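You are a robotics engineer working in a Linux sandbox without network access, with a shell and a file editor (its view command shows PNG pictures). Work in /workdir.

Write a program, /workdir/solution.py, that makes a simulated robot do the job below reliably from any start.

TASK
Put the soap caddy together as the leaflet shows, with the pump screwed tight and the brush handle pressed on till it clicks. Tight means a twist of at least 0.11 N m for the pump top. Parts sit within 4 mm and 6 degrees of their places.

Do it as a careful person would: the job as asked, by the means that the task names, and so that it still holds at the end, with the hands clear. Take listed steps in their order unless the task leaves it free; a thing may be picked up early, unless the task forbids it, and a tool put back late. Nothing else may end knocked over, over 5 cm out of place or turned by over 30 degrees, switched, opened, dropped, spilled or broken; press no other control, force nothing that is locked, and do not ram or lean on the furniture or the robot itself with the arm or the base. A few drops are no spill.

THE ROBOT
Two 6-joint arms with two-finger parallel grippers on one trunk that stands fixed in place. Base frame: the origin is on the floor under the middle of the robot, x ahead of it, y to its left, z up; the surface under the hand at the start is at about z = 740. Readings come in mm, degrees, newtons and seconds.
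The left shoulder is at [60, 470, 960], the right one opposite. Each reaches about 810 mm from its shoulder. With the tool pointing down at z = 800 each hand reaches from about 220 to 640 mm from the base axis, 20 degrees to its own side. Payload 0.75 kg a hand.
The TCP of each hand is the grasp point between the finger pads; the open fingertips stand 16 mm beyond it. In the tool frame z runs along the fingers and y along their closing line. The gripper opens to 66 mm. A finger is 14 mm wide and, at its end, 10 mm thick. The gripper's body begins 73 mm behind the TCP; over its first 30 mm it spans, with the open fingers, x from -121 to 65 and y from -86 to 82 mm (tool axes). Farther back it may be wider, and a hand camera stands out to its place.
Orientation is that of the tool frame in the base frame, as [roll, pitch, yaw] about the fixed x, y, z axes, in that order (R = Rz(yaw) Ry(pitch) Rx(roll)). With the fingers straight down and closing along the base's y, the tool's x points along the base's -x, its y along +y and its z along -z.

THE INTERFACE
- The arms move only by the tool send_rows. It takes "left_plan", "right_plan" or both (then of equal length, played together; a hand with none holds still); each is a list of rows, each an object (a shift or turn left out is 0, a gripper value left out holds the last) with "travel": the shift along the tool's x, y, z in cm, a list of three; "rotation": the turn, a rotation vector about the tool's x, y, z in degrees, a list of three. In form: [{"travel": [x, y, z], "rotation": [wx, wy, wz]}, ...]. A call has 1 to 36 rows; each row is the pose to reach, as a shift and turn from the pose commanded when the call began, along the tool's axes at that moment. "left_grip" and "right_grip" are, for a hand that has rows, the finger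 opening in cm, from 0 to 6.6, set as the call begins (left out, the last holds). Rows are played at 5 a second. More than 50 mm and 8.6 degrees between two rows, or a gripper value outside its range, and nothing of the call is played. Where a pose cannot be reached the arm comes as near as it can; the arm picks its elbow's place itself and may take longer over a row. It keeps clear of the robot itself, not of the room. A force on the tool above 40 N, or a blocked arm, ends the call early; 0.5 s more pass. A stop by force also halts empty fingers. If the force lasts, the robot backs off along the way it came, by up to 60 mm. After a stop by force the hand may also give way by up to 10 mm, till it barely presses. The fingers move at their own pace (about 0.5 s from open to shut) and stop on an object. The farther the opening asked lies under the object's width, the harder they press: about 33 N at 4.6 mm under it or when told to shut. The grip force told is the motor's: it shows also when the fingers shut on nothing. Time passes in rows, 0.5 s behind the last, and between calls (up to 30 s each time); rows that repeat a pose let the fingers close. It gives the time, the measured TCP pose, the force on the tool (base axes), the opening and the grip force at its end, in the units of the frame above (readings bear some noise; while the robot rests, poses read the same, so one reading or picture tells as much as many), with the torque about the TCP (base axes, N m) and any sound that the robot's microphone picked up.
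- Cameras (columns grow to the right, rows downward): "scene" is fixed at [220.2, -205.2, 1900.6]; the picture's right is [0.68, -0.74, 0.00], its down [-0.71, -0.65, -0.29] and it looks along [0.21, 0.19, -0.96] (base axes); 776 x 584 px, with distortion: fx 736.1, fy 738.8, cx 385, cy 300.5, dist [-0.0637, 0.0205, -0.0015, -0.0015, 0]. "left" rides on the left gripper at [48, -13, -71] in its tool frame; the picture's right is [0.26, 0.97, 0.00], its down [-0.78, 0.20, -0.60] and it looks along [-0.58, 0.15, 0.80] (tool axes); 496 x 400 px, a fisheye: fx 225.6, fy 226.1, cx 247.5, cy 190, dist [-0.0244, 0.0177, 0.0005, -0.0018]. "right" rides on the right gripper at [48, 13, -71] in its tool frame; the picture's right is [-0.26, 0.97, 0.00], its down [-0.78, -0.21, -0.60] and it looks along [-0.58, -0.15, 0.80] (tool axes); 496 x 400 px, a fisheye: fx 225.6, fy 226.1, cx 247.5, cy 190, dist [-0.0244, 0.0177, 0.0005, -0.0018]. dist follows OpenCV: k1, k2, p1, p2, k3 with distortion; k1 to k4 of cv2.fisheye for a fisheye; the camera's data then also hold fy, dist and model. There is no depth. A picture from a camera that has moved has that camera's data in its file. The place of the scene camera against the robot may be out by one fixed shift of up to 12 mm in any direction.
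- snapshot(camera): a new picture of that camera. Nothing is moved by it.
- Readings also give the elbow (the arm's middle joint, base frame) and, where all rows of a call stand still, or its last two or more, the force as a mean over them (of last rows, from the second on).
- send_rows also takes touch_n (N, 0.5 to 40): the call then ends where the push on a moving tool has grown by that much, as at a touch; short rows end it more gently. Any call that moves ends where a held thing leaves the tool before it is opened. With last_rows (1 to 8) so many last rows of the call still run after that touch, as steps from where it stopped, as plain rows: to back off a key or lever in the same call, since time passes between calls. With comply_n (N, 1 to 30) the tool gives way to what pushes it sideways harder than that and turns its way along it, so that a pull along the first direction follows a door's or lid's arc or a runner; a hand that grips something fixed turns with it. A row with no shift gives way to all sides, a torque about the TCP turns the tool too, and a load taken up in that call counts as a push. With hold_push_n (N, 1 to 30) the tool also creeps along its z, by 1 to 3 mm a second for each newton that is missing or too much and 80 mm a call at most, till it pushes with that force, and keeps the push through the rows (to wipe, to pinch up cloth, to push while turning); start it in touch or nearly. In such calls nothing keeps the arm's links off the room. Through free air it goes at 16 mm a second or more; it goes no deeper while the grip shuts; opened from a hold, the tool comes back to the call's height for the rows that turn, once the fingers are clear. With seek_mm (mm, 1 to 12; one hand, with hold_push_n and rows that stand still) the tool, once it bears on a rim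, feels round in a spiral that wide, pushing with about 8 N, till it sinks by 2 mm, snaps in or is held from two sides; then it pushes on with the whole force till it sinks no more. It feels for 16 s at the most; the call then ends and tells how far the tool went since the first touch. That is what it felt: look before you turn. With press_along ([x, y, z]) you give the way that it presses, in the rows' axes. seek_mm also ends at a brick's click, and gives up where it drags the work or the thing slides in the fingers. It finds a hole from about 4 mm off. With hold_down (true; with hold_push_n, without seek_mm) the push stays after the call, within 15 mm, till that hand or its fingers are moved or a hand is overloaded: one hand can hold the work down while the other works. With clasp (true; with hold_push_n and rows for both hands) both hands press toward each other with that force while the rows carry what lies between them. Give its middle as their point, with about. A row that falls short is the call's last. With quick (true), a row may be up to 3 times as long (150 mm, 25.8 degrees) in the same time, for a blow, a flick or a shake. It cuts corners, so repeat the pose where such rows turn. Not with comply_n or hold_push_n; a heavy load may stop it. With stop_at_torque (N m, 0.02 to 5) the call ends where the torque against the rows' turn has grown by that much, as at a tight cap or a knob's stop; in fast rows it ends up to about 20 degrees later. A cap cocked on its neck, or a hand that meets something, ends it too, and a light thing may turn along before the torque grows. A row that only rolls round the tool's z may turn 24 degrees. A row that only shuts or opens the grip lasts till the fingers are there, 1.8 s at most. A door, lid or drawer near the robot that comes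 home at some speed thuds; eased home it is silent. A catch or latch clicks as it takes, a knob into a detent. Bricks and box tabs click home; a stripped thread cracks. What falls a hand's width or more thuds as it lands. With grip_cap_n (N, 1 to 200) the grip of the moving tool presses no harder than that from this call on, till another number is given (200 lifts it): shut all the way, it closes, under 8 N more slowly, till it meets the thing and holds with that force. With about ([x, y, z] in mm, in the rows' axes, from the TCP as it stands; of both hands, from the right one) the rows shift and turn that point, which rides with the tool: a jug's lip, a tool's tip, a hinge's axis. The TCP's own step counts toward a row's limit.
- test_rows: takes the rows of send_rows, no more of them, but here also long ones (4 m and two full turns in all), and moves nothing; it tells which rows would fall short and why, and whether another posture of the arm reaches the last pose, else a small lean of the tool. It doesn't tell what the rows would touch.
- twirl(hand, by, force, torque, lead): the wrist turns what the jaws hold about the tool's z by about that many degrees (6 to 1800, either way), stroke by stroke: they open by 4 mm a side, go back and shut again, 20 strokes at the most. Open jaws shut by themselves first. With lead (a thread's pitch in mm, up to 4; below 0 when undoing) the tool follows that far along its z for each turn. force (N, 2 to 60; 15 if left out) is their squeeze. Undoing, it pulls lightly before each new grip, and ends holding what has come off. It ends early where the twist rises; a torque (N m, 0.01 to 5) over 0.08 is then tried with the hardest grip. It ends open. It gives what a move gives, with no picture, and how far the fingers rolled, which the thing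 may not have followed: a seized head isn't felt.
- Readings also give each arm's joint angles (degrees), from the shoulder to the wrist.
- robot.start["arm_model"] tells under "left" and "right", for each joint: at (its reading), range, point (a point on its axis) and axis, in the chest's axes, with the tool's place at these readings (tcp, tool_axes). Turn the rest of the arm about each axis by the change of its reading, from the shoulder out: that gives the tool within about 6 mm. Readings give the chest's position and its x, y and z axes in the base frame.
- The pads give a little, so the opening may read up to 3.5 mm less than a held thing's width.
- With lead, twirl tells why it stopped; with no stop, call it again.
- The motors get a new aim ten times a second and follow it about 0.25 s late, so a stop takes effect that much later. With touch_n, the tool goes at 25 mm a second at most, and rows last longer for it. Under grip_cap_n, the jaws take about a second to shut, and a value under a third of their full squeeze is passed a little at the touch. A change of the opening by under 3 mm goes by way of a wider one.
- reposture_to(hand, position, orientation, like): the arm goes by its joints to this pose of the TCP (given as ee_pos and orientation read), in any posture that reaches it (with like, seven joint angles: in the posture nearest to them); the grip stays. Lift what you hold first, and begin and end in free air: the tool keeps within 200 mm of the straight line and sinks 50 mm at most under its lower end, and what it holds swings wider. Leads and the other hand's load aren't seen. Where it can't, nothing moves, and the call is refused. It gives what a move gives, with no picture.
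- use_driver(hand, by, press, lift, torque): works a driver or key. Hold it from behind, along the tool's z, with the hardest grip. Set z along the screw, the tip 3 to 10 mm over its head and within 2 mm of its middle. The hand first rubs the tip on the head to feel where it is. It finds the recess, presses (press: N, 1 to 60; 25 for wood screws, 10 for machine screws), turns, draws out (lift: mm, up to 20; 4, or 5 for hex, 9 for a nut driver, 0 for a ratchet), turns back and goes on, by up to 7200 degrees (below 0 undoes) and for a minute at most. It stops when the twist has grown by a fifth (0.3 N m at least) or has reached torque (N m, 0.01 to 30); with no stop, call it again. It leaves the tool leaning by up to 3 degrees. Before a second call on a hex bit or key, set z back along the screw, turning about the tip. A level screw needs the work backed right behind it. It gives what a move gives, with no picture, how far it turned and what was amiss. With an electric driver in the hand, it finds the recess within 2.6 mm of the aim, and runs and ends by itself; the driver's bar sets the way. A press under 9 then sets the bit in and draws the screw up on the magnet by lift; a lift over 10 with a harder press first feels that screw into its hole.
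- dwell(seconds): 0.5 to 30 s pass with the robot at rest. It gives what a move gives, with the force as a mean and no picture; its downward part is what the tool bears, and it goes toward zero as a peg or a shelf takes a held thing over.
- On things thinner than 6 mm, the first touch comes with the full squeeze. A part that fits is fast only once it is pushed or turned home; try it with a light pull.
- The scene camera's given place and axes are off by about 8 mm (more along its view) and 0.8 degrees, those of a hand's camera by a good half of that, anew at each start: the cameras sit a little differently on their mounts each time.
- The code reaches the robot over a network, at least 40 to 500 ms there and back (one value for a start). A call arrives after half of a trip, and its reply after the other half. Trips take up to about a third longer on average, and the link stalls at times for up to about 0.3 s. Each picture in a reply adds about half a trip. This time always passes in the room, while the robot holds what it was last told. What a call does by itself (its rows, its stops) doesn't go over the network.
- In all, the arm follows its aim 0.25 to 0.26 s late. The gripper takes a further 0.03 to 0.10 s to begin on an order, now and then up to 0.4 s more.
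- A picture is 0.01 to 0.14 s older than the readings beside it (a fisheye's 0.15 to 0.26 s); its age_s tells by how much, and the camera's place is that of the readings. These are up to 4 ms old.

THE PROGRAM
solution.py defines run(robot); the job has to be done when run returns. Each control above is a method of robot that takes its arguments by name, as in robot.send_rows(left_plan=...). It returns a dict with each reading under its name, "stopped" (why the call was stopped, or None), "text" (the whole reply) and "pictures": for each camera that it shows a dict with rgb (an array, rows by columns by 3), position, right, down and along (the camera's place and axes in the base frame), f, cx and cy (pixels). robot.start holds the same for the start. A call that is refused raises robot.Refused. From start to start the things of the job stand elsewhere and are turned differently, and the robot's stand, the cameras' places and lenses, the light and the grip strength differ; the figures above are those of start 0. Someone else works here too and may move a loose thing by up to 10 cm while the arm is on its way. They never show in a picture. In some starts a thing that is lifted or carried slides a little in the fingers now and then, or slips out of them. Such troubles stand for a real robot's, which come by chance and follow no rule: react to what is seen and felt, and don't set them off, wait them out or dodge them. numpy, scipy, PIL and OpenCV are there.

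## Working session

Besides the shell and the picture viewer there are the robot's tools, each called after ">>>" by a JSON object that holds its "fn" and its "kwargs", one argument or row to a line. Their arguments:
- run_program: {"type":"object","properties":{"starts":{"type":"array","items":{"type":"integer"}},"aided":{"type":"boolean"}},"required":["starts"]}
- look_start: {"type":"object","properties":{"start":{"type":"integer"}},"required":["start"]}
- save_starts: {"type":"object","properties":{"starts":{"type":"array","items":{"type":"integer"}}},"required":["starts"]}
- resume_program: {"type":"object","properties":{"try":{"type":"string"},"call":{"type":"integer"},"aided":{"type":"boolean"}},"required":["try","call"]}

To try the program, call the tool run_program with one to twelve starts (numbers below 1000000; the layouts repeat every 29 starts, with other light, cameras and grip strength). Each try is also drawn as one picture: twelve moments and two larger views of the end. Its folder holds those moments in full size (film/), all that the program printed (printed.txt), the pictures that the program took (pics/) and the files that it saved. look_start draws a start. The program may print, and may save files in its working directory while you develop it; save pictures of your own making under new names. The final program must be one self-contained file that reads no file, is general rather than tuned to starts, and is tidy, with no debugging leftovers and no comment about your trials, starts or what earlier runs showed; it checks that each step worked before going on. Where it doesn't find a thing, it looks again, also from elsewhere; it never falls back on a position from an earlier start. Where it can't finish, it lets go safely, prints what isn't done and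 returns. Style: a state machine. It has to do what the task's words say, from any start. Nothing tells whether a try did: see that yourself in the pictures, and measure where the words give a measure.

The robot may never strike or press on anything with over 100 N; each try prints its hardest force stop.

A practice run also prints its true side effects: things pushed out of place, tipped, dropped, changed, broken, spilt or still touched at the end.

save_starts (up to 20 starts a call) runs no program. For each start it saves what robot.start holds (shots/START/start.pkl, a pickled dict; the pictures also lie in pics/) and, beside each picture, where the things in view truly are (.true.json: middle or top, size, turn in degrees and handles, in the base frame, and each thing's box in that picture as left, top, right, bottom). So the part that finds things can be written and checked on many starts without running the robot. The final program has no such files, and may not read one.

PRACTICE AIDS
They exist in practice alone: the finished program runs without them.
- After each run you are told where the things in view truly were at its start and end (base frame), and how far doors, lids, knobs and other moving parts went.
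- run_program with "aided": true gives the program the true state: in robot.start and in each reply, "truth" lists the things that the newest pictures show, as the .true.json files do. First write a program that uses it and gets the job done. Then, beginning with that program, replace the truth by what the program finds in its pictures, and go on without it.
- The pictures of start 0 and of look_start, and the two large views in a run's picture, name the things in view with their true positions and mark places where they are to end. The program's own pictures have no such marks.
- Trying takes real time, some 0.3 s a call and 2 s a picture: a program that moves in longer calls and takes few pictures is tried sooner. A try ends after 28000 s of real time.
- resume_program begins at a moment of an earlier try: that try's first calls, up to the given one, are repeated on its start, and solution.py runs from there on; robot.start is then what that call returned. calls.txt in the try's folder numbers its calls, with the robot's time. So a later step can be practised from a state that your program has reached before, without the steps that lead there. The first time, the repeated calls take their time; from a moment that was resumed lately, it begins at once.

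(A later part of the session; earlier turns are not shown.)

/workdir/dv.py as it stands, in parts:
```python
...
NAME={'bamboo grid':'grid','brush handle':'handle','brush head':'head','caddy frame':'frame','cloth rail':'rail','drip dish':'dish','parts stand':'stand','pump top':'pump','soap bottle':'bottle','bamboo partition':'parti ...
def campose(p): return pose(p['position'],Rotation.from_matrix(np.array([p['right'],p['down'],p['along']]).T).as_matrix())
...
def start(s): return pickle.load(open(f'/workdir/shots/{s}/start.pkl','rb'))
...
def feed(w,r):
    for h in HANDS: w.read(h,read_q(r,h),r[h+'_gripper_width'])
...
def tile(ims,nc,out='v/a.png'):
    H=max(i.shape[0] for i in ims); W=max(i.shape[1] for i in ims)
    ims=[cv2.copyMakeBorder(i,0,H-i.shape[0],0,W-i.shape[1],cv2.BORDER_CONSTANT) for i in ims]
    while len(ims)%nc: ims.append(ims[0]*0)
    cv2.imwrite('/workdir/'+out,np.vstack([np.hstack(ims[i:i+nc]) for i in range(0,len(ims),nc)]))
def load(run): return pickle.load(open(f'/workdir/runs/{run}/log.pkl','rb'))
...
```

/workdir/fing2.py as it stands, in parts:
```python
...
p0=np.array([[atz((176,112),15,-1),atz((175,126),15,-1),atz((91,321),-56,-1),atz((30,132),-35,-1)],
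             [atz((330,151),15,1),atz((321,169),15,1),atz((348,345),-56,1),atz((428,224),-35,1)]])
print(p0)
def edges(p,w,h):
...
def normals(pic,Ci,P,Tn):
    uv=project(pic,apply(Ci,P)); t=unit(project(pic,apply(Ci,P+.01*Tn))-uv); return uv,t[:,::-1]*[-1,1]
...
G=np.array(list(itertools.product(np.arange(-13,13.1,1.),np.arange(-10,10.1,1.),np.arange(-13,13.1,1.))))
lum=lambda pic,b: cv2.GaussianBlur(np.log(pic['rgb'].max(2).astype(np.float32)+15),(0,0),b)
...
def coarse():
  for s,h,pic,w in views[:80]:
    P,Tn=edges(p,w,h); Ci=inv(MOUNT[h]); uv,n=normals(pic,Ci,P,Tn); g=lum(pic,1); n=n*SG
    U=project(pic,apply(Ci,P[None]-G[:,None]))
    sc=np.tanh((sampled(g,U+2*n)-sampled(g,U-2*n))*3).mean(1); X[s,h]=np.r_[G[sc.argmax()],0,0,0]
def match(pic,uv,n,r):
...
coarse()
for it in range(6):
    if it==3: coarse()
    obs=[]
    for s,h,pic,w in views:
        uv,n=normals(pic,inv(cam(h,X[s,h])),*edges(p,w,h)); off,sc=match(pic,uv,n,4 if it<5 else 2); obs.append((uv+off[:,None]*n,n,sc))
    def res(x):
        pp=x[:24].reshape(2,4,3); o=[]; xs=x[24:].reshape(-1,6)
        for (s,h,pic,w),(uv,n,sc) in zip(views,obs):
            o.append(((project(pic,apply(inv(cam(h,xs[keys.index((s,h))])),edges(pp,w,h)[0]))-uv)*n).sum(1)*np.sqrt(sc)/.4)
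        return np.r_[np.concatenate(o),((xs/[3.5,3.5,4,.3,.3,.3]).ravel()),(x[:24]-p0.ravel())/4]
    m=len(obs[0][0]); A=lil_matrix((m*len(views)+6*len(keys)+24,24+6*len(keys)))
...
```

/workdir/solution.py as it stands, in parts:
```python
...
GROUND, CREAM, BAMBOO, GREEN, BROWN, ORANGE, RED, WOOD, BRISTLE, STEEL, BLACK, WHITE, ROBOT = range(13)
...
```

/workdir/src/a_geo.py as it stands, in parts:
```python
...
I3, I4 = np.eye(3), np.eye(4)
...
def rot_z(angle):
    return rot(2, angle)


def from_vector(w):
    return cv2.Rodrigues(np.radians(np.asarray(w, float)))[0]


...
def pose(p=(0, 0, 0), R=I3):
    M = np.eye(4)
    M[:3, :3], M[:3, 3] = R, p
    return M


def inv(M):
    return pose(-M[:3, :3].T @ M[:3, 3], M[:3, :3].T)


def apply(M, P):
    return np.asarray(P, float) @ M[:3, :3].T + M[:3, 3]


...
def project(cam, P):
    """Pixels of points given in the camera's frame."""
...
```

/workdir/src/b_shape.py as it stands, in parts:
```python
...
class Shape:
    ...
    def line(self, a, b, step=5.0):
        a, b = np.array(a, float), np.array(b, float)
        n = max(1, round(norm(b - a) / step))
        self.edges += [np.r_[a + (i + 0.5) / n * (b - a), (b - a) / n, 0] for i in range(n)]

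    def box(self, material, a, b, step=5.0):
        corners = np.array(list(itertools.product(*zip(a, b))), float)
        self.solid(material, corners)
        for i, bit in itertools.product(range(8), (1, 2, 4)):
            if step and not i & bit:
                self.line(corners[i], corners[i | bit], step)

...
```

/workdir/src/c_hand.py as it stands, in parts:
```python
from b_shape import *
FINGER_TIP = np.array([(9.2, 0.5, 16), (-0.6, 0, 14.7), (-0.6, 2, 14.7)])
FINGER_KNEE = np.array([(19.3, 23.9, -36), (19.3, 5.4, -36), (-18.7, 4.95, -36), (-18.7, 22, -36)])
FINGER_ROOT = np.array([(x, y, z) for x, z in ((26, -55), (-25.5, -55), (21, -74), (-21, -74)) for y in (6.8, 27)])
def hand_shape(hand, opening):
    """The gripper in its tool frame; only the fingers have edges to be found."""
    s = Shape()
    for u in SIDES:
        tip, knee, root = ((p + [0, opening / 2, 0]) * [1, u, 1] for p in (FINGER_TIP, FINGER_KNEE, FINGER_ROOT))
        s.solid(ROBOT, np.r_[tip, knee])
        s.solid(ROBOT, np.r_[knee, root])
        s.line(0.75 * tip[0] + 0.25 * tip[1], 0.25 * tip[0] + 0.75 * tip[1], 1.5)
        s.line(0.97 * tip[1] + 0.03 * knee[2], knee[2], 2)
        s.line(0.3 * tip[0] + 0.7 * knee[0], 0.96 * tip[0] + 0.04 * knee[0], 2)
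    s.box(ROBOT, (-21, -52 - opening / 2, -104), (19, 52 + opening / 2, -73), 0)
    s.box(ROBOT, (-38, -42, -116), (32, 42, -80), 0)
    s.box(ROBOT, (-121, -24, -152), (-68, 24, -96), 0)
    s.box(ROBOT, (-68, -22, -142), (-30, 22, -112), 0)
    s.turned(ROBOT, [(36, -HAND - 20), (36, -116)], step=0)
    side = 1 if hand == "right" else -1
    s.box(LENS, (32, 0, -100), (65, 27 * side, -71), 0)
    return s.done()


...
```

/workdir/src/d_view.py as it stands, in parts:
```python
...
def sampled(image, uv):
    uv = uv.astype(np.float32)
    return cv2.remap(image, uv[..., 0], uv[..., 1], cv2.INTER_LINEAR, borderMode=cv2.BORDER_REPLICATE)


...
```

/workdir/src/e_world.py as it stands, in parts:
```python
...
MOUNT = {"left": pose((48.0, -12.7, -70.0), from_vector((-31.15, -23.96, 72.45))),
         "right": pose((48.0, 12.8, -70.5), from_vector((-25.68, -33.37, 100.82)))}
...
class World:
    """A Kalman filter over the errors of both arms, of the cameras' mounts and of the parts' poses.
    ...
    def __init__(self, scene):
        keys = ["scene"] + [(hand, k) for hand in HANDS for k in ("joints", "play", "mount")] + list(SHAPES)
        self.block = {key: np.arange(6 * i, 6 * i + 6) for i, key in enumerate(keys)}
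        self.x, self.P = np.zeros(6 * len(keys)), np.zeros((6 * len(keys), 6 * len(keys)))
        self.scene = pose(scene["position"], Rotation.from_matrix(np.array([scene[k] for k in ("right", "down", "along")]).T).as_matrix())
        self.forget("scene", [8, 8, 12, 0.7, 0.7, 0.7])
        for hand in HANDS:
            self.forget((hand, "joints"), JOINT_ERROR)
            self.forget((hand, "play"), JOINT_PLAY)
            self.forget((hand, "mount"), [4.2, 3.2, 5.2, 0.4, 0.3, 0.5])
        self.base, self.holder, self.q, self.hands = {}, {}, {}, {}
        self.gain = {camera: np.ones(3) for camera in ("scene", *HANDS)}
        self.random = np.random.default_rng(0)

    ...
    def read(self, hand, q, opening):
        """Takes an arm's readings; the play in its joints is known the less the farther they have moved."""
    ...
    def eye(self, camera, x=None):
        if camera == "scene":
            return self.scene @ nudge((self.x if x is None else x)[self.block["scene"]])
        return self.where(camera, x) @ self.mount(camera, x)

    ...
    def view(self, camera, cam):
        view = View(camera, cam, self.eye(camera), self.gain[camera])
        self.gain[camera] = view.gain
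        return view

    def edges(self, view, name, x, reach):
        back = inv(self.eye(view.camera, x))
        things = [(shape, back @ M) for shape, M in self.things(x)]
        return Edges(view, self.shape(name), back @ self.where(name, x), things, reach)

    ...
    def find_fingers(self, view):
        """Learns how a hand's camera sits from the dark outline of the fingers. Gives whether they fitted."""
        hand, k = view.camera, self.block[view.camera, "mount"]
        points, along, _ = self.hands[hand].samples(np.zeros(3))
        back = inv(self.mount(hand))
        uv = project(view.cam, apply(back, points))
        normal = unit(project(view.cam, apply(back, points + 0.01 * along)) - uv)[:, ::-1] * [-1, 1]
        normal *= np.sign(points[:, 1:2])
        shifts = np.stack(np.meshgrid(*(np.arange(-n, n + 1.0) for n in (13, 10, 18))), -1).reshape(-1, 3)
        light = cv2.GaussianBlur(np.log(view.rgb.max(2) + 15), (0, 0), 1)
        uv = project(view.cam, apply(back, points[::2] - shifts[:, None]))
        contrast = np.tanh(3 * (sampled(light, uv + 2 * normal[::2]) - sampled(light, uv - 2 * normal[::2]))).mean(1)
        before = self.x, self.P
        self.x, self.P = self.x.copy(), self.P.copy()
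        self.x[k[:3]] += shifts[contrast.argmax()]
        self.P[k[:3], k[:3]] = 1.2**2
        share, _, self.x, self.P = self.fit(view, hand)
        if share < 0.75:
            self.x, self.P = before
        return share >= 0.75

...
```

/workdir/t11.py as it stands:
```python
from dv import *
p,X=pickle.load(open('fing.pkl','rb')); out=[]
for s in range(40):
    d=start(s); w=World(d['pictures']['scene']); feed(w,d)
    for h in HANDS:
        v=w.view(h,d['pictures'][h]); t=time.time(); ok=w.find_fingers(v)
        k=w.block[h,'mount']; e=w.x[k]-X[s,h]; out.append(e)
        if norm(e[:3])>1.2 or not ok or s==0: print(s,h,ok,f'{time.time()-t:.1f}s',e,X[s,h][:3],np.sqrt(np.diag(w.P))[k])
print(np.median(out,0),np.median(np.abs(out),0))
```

View /workdir/v/a.png

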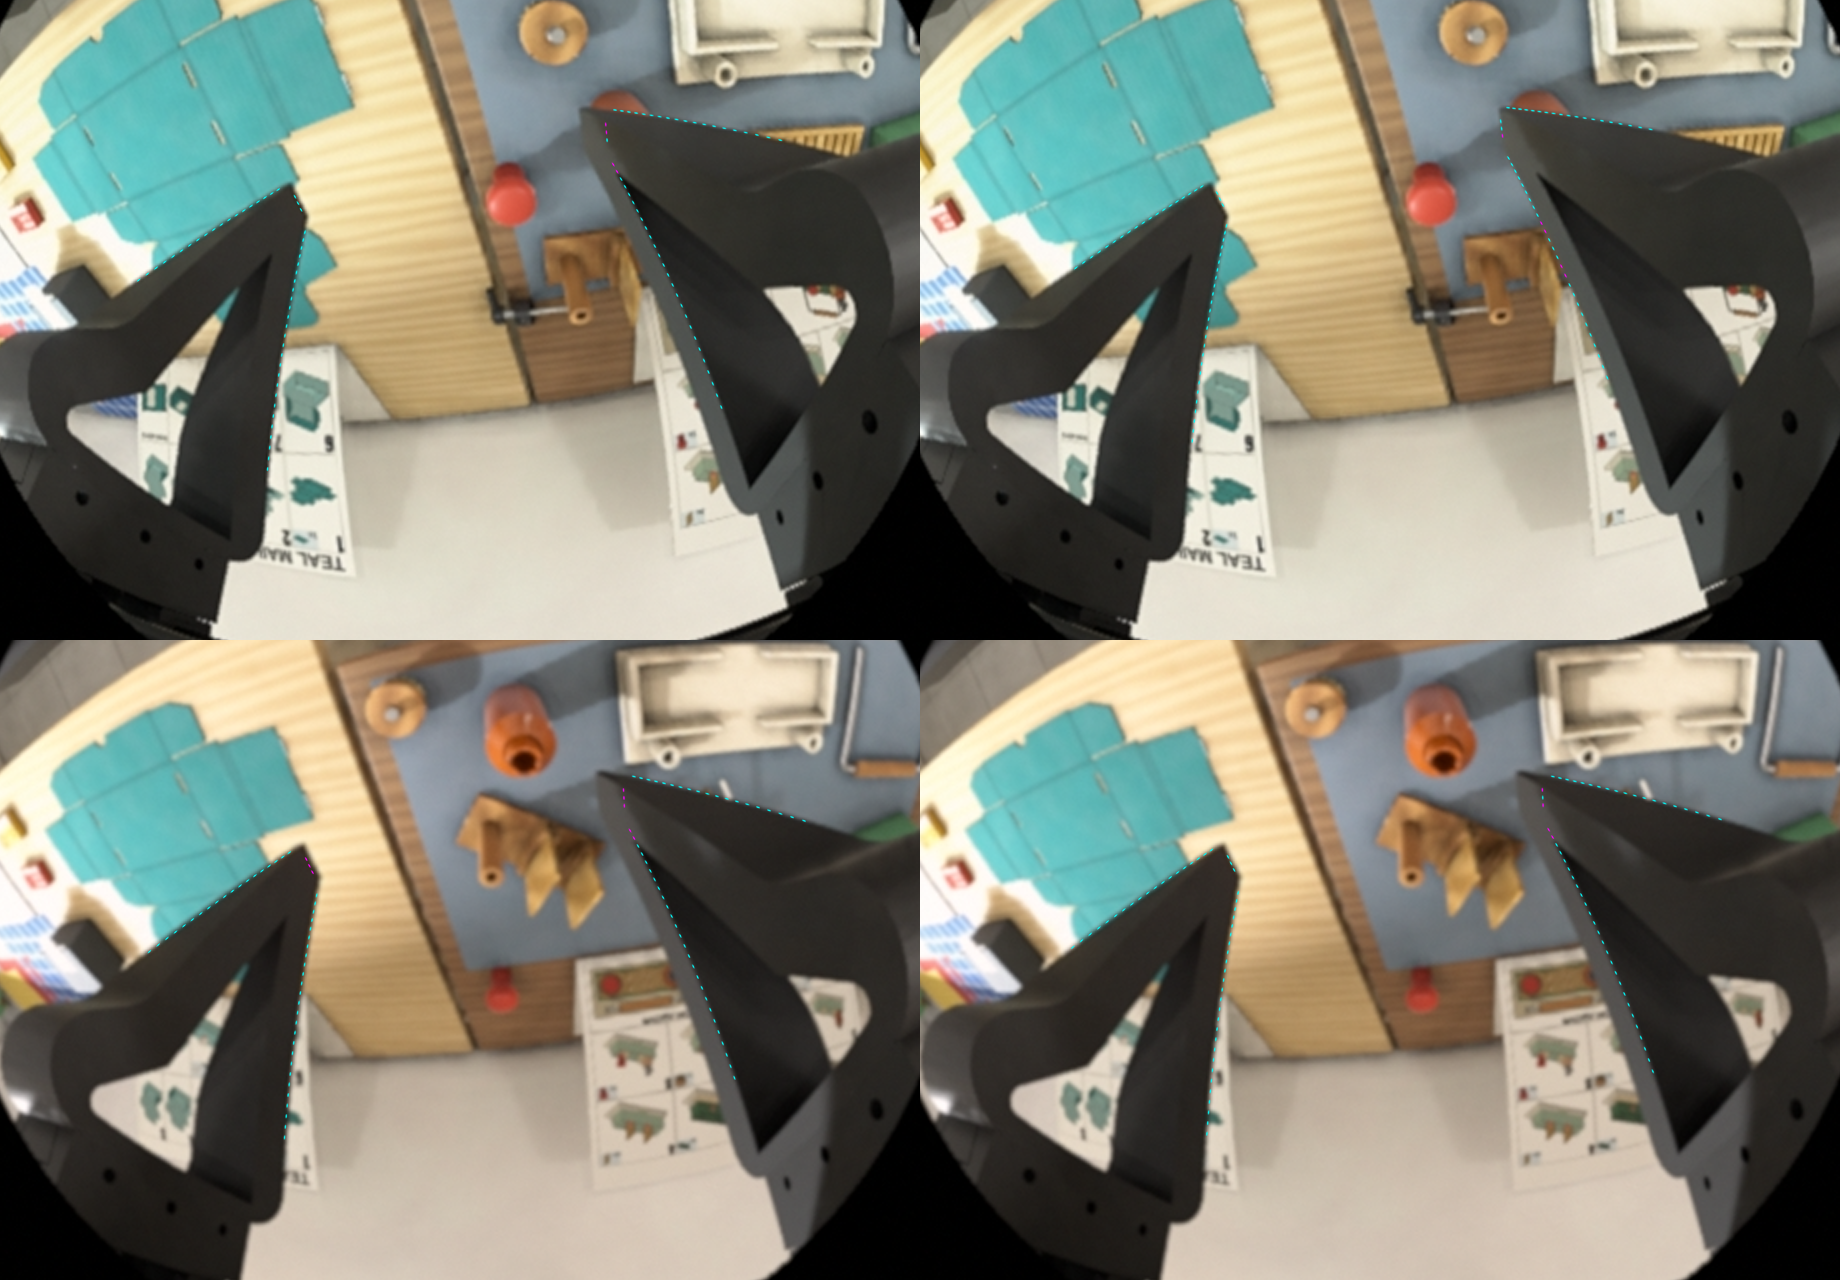

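```bash
cd /workdir && python - <<'E'
p='/workdir/src/e_world.py'; s=open(p).read()
s=s.replace('''        light = cv2.GaussianBlur(np.log(view.rgb.max(2) + 15), (0, 0), 1)
''','''        light = cv2.GaussianBlur(np.log(view.rgb.max(2) + 15) - view.like[..., ROBOT], (0, 0), 1)
''').replace("contrast = np.tanh(3 * (sampled(light, uv + 2 * normal[::2]) - sampled(light, uv - 2 * normal[::2]))).mean(1)","contrast = np.tanh(sampled(light, uv + 2 * normal[::2]) - sampled(light, uv - 2 * normal[::2])).mean(1)")
open(p,'w').write(s)
s=open('/workdir/fing2.py').read()
s=s.replace("print(p0)","p0=np.array([[[9.2,.5,16],[-.6,0,14.7],[-25.5,6.8,-55],[19.9,25.2,-39]]]*2)")
s=s.replace("""    P,Tn=edges(p,w,h); Ci=inv(MOUNT[h]); uv,n=normals(pic,Ci,P,Tn); g=lum(pic,1); n=n*SG
    U=project(pic,apply(Ci,P[None]-G[:,None]))
    sc=np.tanh((sampled(g,U+2*n)-sampled(g,U-2*n))*3).mean(1); X[s,h]=np.r_[G[sc.argmax()],0,0,0]""","""    d=start(s); W=World(d['pictures']['scene']); feed(W,d); W.find_fingers(W.view(h,pic)); X[s,h]=W.x[W.block[h,'mount']]""")
s=s.replace("for it in range(6):\n    if it==3: coarse()","X0=dict(X)\nfor it in range(3):").replace("4 if it<5 else 2","2").replace("(x[:24]-p0.ravel())/4]","(x[:24]-p0.ravel())/4]").replace("pp=x[:24].reshape(2,4,3);","pp=x[:24].reshape(2,4,3)[[0,0]];").replace("p=x[:24].reshape(2,4,3);","p=x[:24].reshape(2,4,3)[[0,0]];")
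s+="""
e=np.array([X[k]-X0[k] for k in keys]); print(e.mean(0),e.std(0),np.abs(e).max(0)); print(np.abs([X[k] for k in keys]).max(0))
"""
open('/workdir/fing2.py','w').write(s)
E
time python fing2.py
```

```text
1.0
0.20359807057434964 [0.2  0.3  0.69]
0.1351448287374508 [0.13 0.21 0.94]
0.13769058446050814 [0.13 0.21 0.89]
[[[  9.12   0.54  15.52]
  [ -0.78   0.09  14.6 ]
  [-29.82   8.08 -66.55]
  [ 21.09  25.16 -42.79]]

 [[  9.12   0.54  15.52]
  [ -0.78   0.09  14.6 ]
  [-29.82   8.08 -66.55]
  [ 21.09  25.16 -42.79]]]
left [-0.3  -0.73 -0.86 -0.21  0.   -0.23] [4.18 2.75 4.09 0.27 0.22 0.37]
[array([-7.39,  0.35, -0.51, -0.12, -0.19, -0.04]), array([ 0.29, -1.9 , -4.75,  0.12,  0.12, -0.05]), array([-4.89,  1.41,  2.94, -0.5 ,  0.19,  0.04])]
right [ 0.36 -1.24  1.26 -0.14 -0.   -0.44] [3.56 2.99 6.29 0.32 0.2  0.75]
[array([-0.72, -2.75,  8.73,  0.2 , -0.07, -1.43]), array([ 5.61,  2.07, -5.91,  0.03, -0.08,  0.51]), array([-2.43,  3.5 , -3.28, -0.29,  0.15,  0.43])]
[0.1 0.1 0.1 0.1 0.1 0.2 0.1 0.1 0.1 0.1 0.1 0.1 0.1 0.1 0.1 0.1 0.2 0.2 0.2 0.3 0.3 0.3 0.3 0.3 0.4 1.5 0.1 0.1 0.1 0.1 0.1 0.1 0.1 0.1 0.1 0.1 0.1 0.2 0.2 0.2 0.2 0.2 0.2 0.2 0.2 0.1 0.2 0.1 0.1
 0.1 0.1 0.1 0.1 0.1 0.1 0.1 0.1 0.1 0.1 0.2 0.1 0.1 0.2 0.2 0.2 0.2 0.4 0.  0.1 0.1 0.1 0.1 0.1 0.1 0.1 0.1 0.1 0.1 0.1 0.1 0.1 0.1 0.2 0.2]
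[ 0.06 -0.36 -1.03 -0.13 -0.02 -0.15] [0.17 0.5  0.37 0.22 0.15 0.19] [0.47 1.69 1.84 0.71 0.37 0.71]
[ 9.47  8.08 16.47  0.93  0.56  1.84]
real	0m58.279s
user	0m55.922s
sys	0m4.912s
```

```bash
cd /workdir && cat > t12.py <<'E'
from dv import *
from geo import unproject
from scipy.optimize import least_squares
L=load('005_start0')['log']
x=np.array([-7.39,0.35,-0.3,-0.12,-0.19,-0.04]); C=pose(MOUNT['left'][:3,3]+x[:3],from_vector(x[3:])@MOUNT['left'][:3,:3]); pic=L[27]['pic']
for obs in ([(66,-1,154,146),(66,1,340,187),(35,-1,197,154),(35,1,305,177)],[(66,-1,82,313),(66,1,365,343),(35,-1,136,332),(35,1,324,348)]):
    f=lambda p:np.concatenate([project(pic,apply(inv(C),(p+[0,w/2,0])*[1,s,1]))-[u,v] for w,s,u,v in obs])
    r=least_squares(f,[0,0,0]); print(r.x,r.fun)
E
python t12.py
```

```text
[ 2.41  2.45 -2.88] [ 0.78 -0.94 -0.3   0.25 -0.01 -0.44  0.37  1.44]
[-16.11   7.12 -57.52] [-1.    0.1  -0.44 -0.58  0.4   0.06 -0.22  0.18]
```

```bash
cd /workdir && python - <<'E'
p='/workdir/src/c_hand.py'; s=open(p).read()
s=s.replace("FINGER_TIP = np.array([(9.2, 0.5, 16), (-0.6, 0, 14.7), (-0.6, 2, 14.7)])","FINGER_TIP = np.array([(9.15, 0.5, 15.8), (-0.7, 0.05, 14.7), (-0.7, 2, 14.7)])\nFINGER_WINDOW = np.array([(0.9, 2.8, -7.3), (-10.5, 5.7, -41)])")
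s=s.replace("tip, knee, root = ((p + [0, opening / 2, 0]) * [1, u, 1] for p in (FINGER_TIP, FINGER_KNEE, FINGER_ROOT))","tip, knee, root, window = ((p + [0, opening / 2, 0]) * [1, u, 1] for p in (FINGER_TIP, FINGER_KNEE, FINGER_ROOT, FINGER_WINDOW))")
s=s.replace("    s.box(ROBOT, (-21,","        s.line(*window, 2)\n    s.box(ROBOT, (-21,")
open(p,'w').write(s)
s=open('/workdir/fing2.py').read()
s=s.replace("for it in range(3):\n    obs","for it in range(2):\n    obs")
open('/workdir/fing2.py','w').write(s)
E
time python fing2.py
```

```text
1.0
0.13141610446395144 [0.13 0.16 0.28]
0.10969071929169322 [0.11 0.14 0.32]
[[[  8.35   0.7   17.55]
  [ -1.47   0.1   16.16]
  [-26.21   6.95 -53.72]
  [ 19.23  23.56 -35.67]]

 [[  8.35   0.7   17.55]
  [ -1.47   0.1   16.16]
  [-26.21   6.95 -53.72]
  [ 19.23  23.56 -35.67]]]
left [-0.72 -0.4   0.49 -0.12 -0.01 -0.09] [4.23 2.72 3.72 0.27 0.23 0.27]
[array([-8.04,  0.52,  1.09, -0.05, -0.16,  0.03]), array([-0.19, -1.61, -2.97,  0.2 ,  0.05,  0.08]), array([-5.55,  1.59,  4.55, -0.43,  0.24,  0.13])]
right [ 0.78  0.99 -0.68 -0.06  0.01  0.14] [3.28 2.13 5.06 0.25 0.2  0.29]
[array([ 0.4 ,  1.77,  3.46,  0.3 ,  0.11, -0.09]), array([ 5.11,  1.82, -4.26, -0.06, -0.09,  0.39]), array([-3.07,  3.19, -1.62, -0.38,  0.2 ,  0.31])]
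[0.1 0.2 0.1 0.1 0.1 0.1 0.1 0.1 0.1 0.1 0.1 0.1 0.1 0.1 0.1 0.1 0.1 0.1 0.1 0.1 0.1 0.1 0.1 0.1 0.1 0.1 0.1 0.1 0.1 0.1 0.1 0.1 0.1 0.2 0.1 0.1 0.1 0.1 0.2 0.1 0.2 0.2 0.2 0.2 0.2 0.1 0.2 0.1 0.1
 0.1 0.1 0.1 0.1 0.1 0.1 0.1 0.1 0.1 0.1 0.1 0.1 0.1 0.1 0.1 0.1 0.1 0.1 0.1 0.1 0.1 0.1 0.1 0.1 0.1 0.1 0.1 0.1 0.1 0.1 0.1 0.1 0.1 0.1 0.2]
[-0.7  -0.03  1.13  0.01  0.05 -0.03] [0.16 0.22 0.25 0.12 0.15 0.08] [1.08 0.63 1.64 0.36 0.41 0.24]
[10.13  6.28 12.05  0.9   0.62  0.81]
real	0m55.164s
user	0m51.289s
sys	0m6.387s
```

```bash
cd /workdir && python - <<'E'
p='/workdir/src/c_hand.py'; s=open(p).read()
s=s.replace("[(9.15, 0.5, 15.8), (-0.7, 0.05, 14.7), (-0.7, 2, 14.7)]","[(8.4, 0.7, 17.2), (-1.4, 0.1, 15.8), (-1.4, 2, 15.8)]").replace("[(0.9, 2.8, -7.3), (-10.5, 5.7, -41)]","[(0.2, 2.8, -6.2), (-11.2, 5.7, -39.9)]")
s=s.replace("[(19.3, 23.9, -36), (19.3, 5.4, -36), (-18.7, 4.95, -36), (-18.7, 22, -36)]","[(19.3, 23.55, -36), (19.3, 5.6, -36), (-19.75, 5.2, -36), (-19.75, 22, -36)]")
open(p,'w').write(s)
p='/workdir/src/e_world.py'; s=open(p).read()
s=s.replace("[4.2, 3.2, 5.2, 0.4, 0.3, 0.5]","[3.8, 3.0, 4.5, 0.3, 0.25, 0.3]").replace("for n in (13, 10, 18)","for n in (14, 11, 16)")
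open(p,'w').write(s)
E
python t11.py; cat runs/007_start1/printed.txt | head -20; head -12 runs/007_start1/calls.txt; python - <<'E'
import pickle
D=pickle.load(open('/workdir/runs/007_start1/log.pkl','rb'))
r=D['log'][0]['r']; print(r.keys()); print(r['text'])
print(D['start'].keys())
E
```

```text
0 left True 0.6s [-0.   -0.05 -0.01 -0.05  0.07 -0.01] [-8.04  0.52  1.09] [0.23 0.35 0.38 0.2  0.2  0.16]
0 right True 0.5s [ 0.15 -0.05  0.28 -0.11 -0.15  0.03] [0.4  1.77 3.46] [0.24 0.38 0.41 0.2  0.21 0.19]
[ 0.14 -0.01  0.   -0.03 -0.06  0.01] [0.15 0.18 0.16 0.11 0.11 0.1 ]
1 5.0 s send_rows
2 9.9 s send_rows
3 10.3 s snapshot
4 15.4 s send_rows
5 15.8 s snapshot
6 17.5 s send_rows
7 19.4 s send_rows
8 19.7 s snapshot
9 21.4 s send_rows
10 21.8 s snapshot
11 23.3 s send_rows
12 26.8 s send_rows
dict_keys(['stopped', 'text', 'time_s', 'left_ee_pos', 'left_orientation', 'left_wrist_force', 'left_moment', 'left_gripper_width', 'left_grip_force', 'left_joint angles', 'left_elbow', 'right_ee_pos', 'right_orientation', 'right_wrist_force', 'right_moment', 'right_gripper_width', 'right_grip_force', 'right_joint angles', 'right_elbow', "left joints allow a turn about the tool's z of", 'chest position', 'chest axes', 'truth', 'pictures'])
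time_s: 5.0
left_ee_pos: [298.2, 469.4, 977.7]
left_orientation: [-179.7, -0.2, 179.9]
left_wrist_force: [2.9, -0.7, 0.8]
left_moment: [0.05, 0.1, -0.02]
left_gripper_width: 65.9
left_grip_force: 0.0
left_joint angles: [-0.1, -20.4, 0.0, 126.8, 0.3, 73.9, -0.3]
left_elbow: [11.2, 472.3, 1264.2]
right_ee_pos: [393.1, -136.2, 952.4]
right_orientation: [-179.3, -0.7, -179.7]
right_wrist_force: [-1.4, -0.8, 0.0]
right_moment: [0.08, -0.07, -0.01]
right_gripper_width: 65.9
right_grip_force: 0.0
right_joint angles: [45.1, 24.9, 0.0, 75.7, 0.0, 80.4, 44.8]
right_elbow: [187.7, -342.7, 1207.1]
left joints allow a turn about the tool's z of: [170.0, -170.0]
chest position: [-0.1, 0.0, 960.0]
chest axes: [[1.0, 0.0, 0.0], [0.0, 1.0, 0.0], [0.0, 0.0, 1.0]]
dict_keys(['stopped', 'text', 'time_s', 'left_ee_pos', 'left_orientation', 'left_wrist_force', 'left_moment', 'left_gripper_width', 'left_grip_force', 'left_joint angles', 'left_elbow', 'right_ee_pos', 'right_orientation', 'right_wrist_force', 'right_moment', 'right_gripper_width', 'right_grip_force', 'right_joint angles', 'right_elbow', 'chest position', 'chest axes', 'truth', 'pictures', 'arm_model'])
```

```bash
cd /workdir && cat t5.py | head -50; cat > t12.py <<'E'
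from dv import *
for s in range(29):
    seen={}
    for c in ['scene','left','right']:
        for t in json.load(open(f'/workdir/shots/{s}/pics/000_{c}.true.json'))['things']:
            if t['name'] not in NAME: seen[t['name'],tuple(t.get('centre',t.get('middle',())))]=t
    if s<2:
        for t in seen.values(): print({k:v for k,v in t.items() if k!='box'})
    print(s,[(k[0][:14],k[1]) for k in seen if 'leaf' in k[0] or 'card' in k[0]])
E
python t12.py | cut -c1-260
```

```text
from dv import *
from scipy.optimize import least_squares
for run in sys.argv[1:]:
  D=load(run); E={}
  for e in D['log']:
    if e['name']!='send_rows': continue
    tag,h,q0,q1,cmd=e['tag']; q=joints_read(e['r'],h); d=between(forward(h,q1),forward(h,q))
    E.setdefault(tag,[]).append(np.r_[q-q1,norm(d[:3]),norm(d[3:]),len(e['k'][h+'_plan'])])
  for t,v in E.items(): print(run,t,len(v),np.sqrt(np.mean(np.square(v),0)))
  for h in HANDS:
    R=[]; last=joints_read(D['start'],h)
    for e in D['log']:
        if e['name']!='send_rows' or e['tag'][1]!=h: continue
        row=e['k'][h+'_plan'][-1]; q=joints_read(e['r'],h); s=np.sign(q-last)*(np.abs(q-last)>.25); last=q
        el,wr,M=arm_links(h,q); a=rot_z(q[0])[:,0]
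        t=M[:3,2]@a; e_=(el-SHOULDER[h])@a/300; f=(wr-el)@a/300; ax5=(rot_z(q[0])@rot_y(q[1]+q[2])@rot_z(q[3]))
        tq=np.array([0,(.6*e_+.4*f+.1*t),f+.25*t,np.cross(M[:3,2],-UP)@ax5[:,2],np.cross(M[:3,2],-UP)@ax5[:,1],0])
        R.append((q,pose(np.array(row['travel'])*10,from_vector(row['rotation'])),s,tq))
    def res(x,full=False):
        C=rp(D['start'],h)@nudge(x[:6]); o=[]
        for q,Dl,s,tq in R:
            C=C@Dl; qc=inverse(h,C,q); o.append((q-qc-(x[6:12]*tq-s*(x[12:18]+x[18:24]*np.abs(tq))))*np.abs(s))
        return np.array(o) if full else np.r_[np.ravel(o),x[6:12]*.02,x[18:24]*.02]
    x=least_squares(res,np.zeros(24),loss='soft_l1',f_scale=.1).x; o=res(x,True)
    print(h,len(R),'E',x[:6],'\n sag',x[6:12],'w0',x[12:18],'w1',x[18:24],'\n rms',np.sqrt((o**2).sum(0)/(o!=0).sum(0)))
    if h=='left' and run==sys.argv[1]:
        for r,oo in list(zip(R,o))[:24]: print(r[0].round(),r[2],oo)
{'name': 'teal mailer right outer wall', 'centre': [363.0, -725.0, 741.0], 'moves': 'turns', 'axis': [-1.0, 0.0, 0.0], 'pivot': [363.0, -693.0, 741.0], 'now': -0.0, 'shut_open': [90.0, 0.0]}
{'name': 'teal mailer right front ear', 'centre': [274.0, -716.0, 741.0], 'handles': [[278.0, -737.0, 741.0]], 'moves': 'turns', 'axis': [-1.0, 0.0, 0.0], 'pivot': [272.0, -690.0, 741.0], 'now': -0.0, 'shut_open': [90.0, 0.0]}
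{'name': 'teal mailer right wall top', 'centre': [363.0, -760.0, 741.0], 'moves': 'turns', 'axis': [-1.0, 0.0, 0.0], 'pivot': [363.0, -756.0, 741.0], 'now': 0.0, 'shut_open': [90.0, 0.0]}
{'name': 'teal mailer right inner wall', 'centre': [363.0, -794.0, 741.0], 'handles': [[363.0, -817.0, 741.0]], 'moves': 'turns', 'axis': [-1.0, 0.0, 0.0], 'pivot': [363.0, -763.0, 741.0], 'now': 0.0, 'shut_open': [90.0, 0.0]}
{'name': 'teal mailer', 'centre': [363.0, -600.0, 741.0], 'size': [186.0, 118.0, 3.0], 'yaw': -90.0, 'tilt': 0, 'foot_top_z': [740.0, 743.0]}
{'name': 'teal mailer right back ear', 'centre': [452.0, -716.0, 741.0], 'handles': [[448.0, -737.0, 741.0]], 'moves': 'turns', 'axis': [-1.0, 0.0, 0.0], 'pivot': [454.0, -690.0, 741.0], 'now': 0.0, 'shut_open': [90.0, 0.0]}
0 []
{'name': 'teal mailer left inner wall', 'centre': [313.0, -356.0, 741.0], 'handles': [[313.0, -333.0, 741.0]], 'moves': 'turns', 'axis': [1.0, 0.0, 0.0], 'pivot': [313.0, -387.0, 741.0], 'now': 0.0, 'shut_open': [90.0, 0.0]}
{'name': 'teal mailer left wall top', 'centre': [313.0, -390.0, 741.0], 'moves': 'turns', 'axis': [1.0, 0.0, 0.0], 'pivot': [313.0, -394.0, 741.0], 'now': 0.0, 'shut_open': [90.0, 0.0]}
{'name': 'teal mailer left back ear', 'centre': [402.0, -434.0, 741.0], 'handles': [[398.0, -413.0, 741.0]], 'moves': 'turns', 'axis': [1.0, 0.0, 0.0], 'pivot': [404.0, -460.0, 741.0], 'now': 0.0, 'shut_open': [90.0, 0.0]}
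{'name': 'teal mailer left outer wall', 'centre': [313.0, -425.0, 741.0], 'moves': 'turns', 'axis': [1.0, 0.0, 0.0], 'pivot': [313.0, -457.0, 741.0], 'now': -0.0, 'shut_open': [90.0, 0.0]}
{'name': 'teal mailer left lid wing', 'centre': [493.0, -445.0, 741.0], 'handles': [[505.0, -422.0, 741.0]], 'moves': 'turns', 'axis': [1.0, 0.0, 0.0], 'pivot': [491.0, -468.0, 741.0], 'now': 0.0, 'shut_open': [90.0, 0.0]}
1 []
2 []
3 []
4 []
5 []
6 []
7 []
8 []
9 []
10 []
11 []
12 []
13 []
14 []
15 []
16 []
17 []
18 []
19 []
20 []
21 []
22 []
23 []
24 []
25 []
26 []
27 []
28 []
```

```bash
cd /workdir && cat > t12.py <<'E'
from dv import *
import collections
c_=collections.Counter()
for s in range(40):
    for c in ['scene','left','right']:
        for t in json.load(open(f'/workdir/shots/{s}/pics/000_{c}.true.json'))['things']:
            if t['name'] not in NAME and 'mailer ' not in t['name']: c_[t['name']]+=1
print(c_)
for run in ('007_start1','007_start3'):
    o={}
    for e in load(run)['log']:
        for t in e['r'].get('truth',[]):
            if t['name'] not in NAME and 'mailer ' not in t['name']: o[t['name']]={k:v for k,v in t.items() if k!='box'}
    for t in o.values(): print(run,t)
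ims=[cv2.resize(start(s)['pictures']['scene']['rgb'][...,::-1],None,fx=.5,fy=.5,interpolation=cv2.INTER_AREA) for s in range(0,20)]
tile(ims,5)
E
python t12.py | cut -c1-260
```

```text
Counter({'check valve': 111, 'hose nozzle': 42, 'teal mailer': 18, 'compression nut': 3, 'seal kit': 3})
007_start1 {'name': 'check valve', 'centre': [300.0, 467.0, 754.0], 'size': [16.0, 16.0, 28.0], 'yaw': -90.0, 'tilt': 0, 'foot_top_z': [740.0, 768.0]}
007_start1 {'name': 'hose nozzle', 'centre': [405.0, 490.0, 762.0], 'size': [32.0, 32.0, 44.0], 'yaw': -90.0, 'tilt': 0, 'foot_top_z': [740.0, 784.0]}
007_start1 {'name': 'compression nut', 'centre': [310.0, 585.0, 751.0], 'size': [53.0, 53.0, 22.0], 'yaw': -90.0, 'tilt': 0, 'foot_top_z': [740.0, 762.0]}
007_start1 {'name': 'teal mailer', 'centre': [313.0, -550.0, 741.0], 'size': [186.0, 118.0, 3.0], 'yaw': -90.0, 'tilt': 0, 'foot_top_z': [740.0, 743.0]}
007_start1 {'name': 'leaflet', 'centre': [711.0, 170.0, 873.0], 'size': [420.0, 193.0, 265.0], 'yaw': -89.0, 'tilt': 0, 'foot_top_z': [740.0, 1005.0]}
007_start3 {'name': 'check valve', 'centre': [350.0, 515.0, 754.0], 'size': [16.0, 16.0, 28.0], 'yaw': -90.0, 'tilt': 0, 'foot_top_z': [740.0, 768.0]}
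007_start3 {'name': 'compression nut', 'centre': [360.0, 585.0, 751.0], 'size': [53.0, 53.0, 22.0], 'yaw': -90.0, 'tilt': 0, 'foot_top_z': [740.0, 762.0]}
007_start3 {'name': 'hose nozzle', 'centre': [455.0, 490.0, 762.0], 'size': [32.0, 32.0, 44.0], 'yaw': -90.0, 'tilt': 0, 'foot_top_z': [740.0, 784.0]}
007_start3 {'name': 'teal mailer', 'centre': [363.0, -550.0, 741.0], 'size': [186.0, 118.0, 3.0], 'yaw': -90.0, 'tilt': 0, 'foot_top_z': [740.0, 743.0]}
007_start3 {'name': 'leaflet', 'centre': [782.0, 103.0, 873.0], 'size': [420.0, 193.0, 265.0], 'yaw': -91.0, 'tilt': 0, 'foot_top_z': [740.0, 1005.0]}
```

View /workdir/v/a.png

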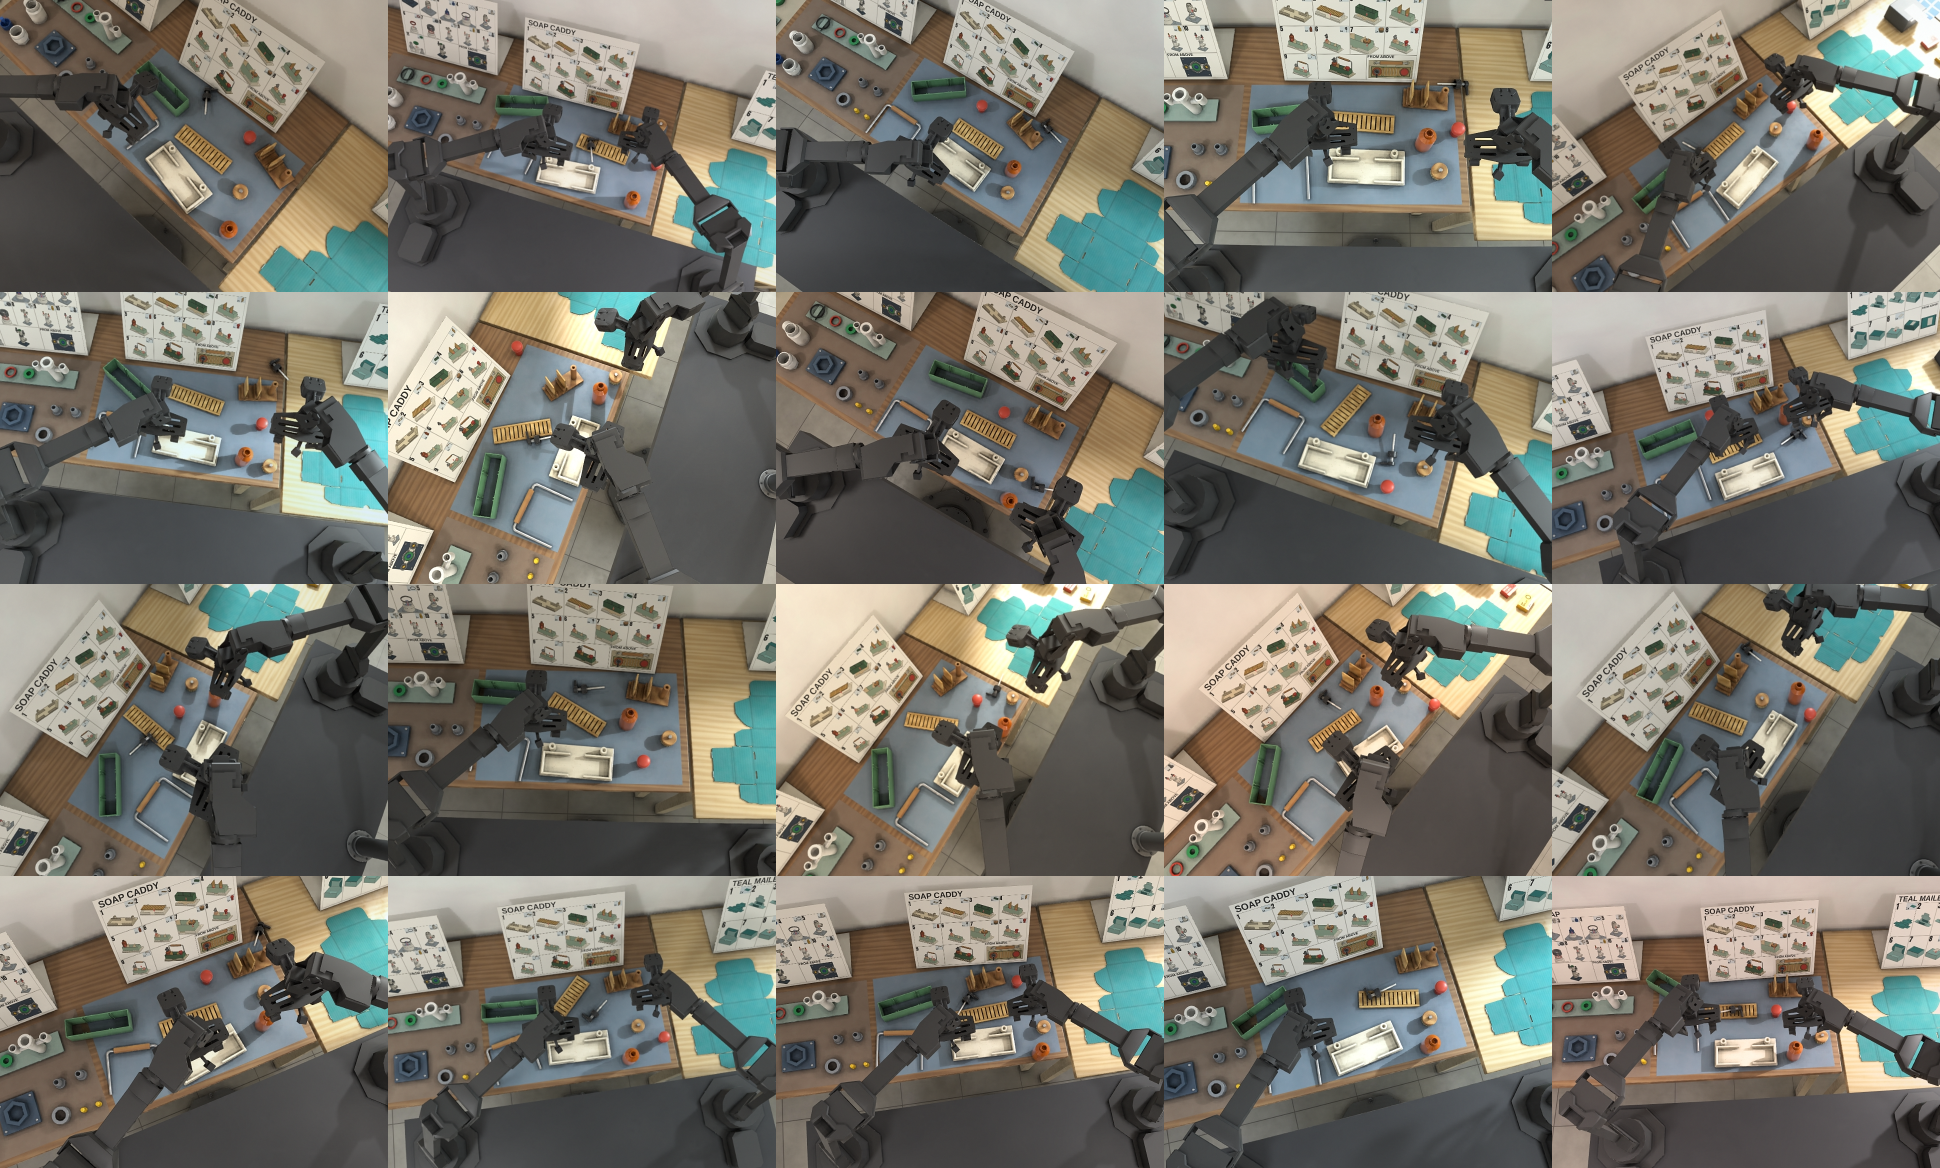

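```bash
cd /workdir && cat > t12.py <<'E'
from dv import *
ims=[]
for run,c,yaw in (('007_start1',(711,170),-89),('007_start3',(782,103),-91)):
    D=load(run); pic=[e for e in D['log'] if e['name']=='snapshot'][0]['r']['pictures']['scene']
    w,_=pickle.load(open(f'/tmp/{run}.pkl','rb')); E=w.eye('scene'); im=pic['rgb'][...,::-1].copy()
    M=pose((*c,740),rot_z(yaw))
    def ln(a,b,col,M=M):
        uv=project(pic,apply(inv(E)@M,np.linspace(a,b,20))); cv2.polylines(im,[np.round(uv*16).astype(np.int32)],False,col,1,cv2.LINE_AA,4)
    ln((-210,-96.5,0),(210,-96.5,0),(0,0,255)); 
    for u in(-1,1): ln((u*210,-96.5,0),(u*210,38,265),(0,0,255))
    ln((-210,38,265),(210,38,265),(0,0,255))
    for x,col in((150,(0,255,0)),(200,(255,255,0))): ln((x,-400,833),(x,400,833),col,I4)
    print(E[:3,3])
    ims.append(im)
for s in (0,6):
    pic=start(s)['pictures']['scene']; E=campose(pic); im=pic['rgb'][...,::-1].copy(); print(E[:3,3])
    for x,col in((150,(0,255,0)),(200,(255,255,0))): ln((x,-400,833),(x,400,833),col,I4)
    ims.append(im)
tile(ims,2)
E
python t12.py
```

```text
[ -37.56  -81.67 2073.59]
[ 159.17   68.37 1757.88]
[ 220.2 -205.2 1900.6]
[ 329.4  319.  1771.8]
```

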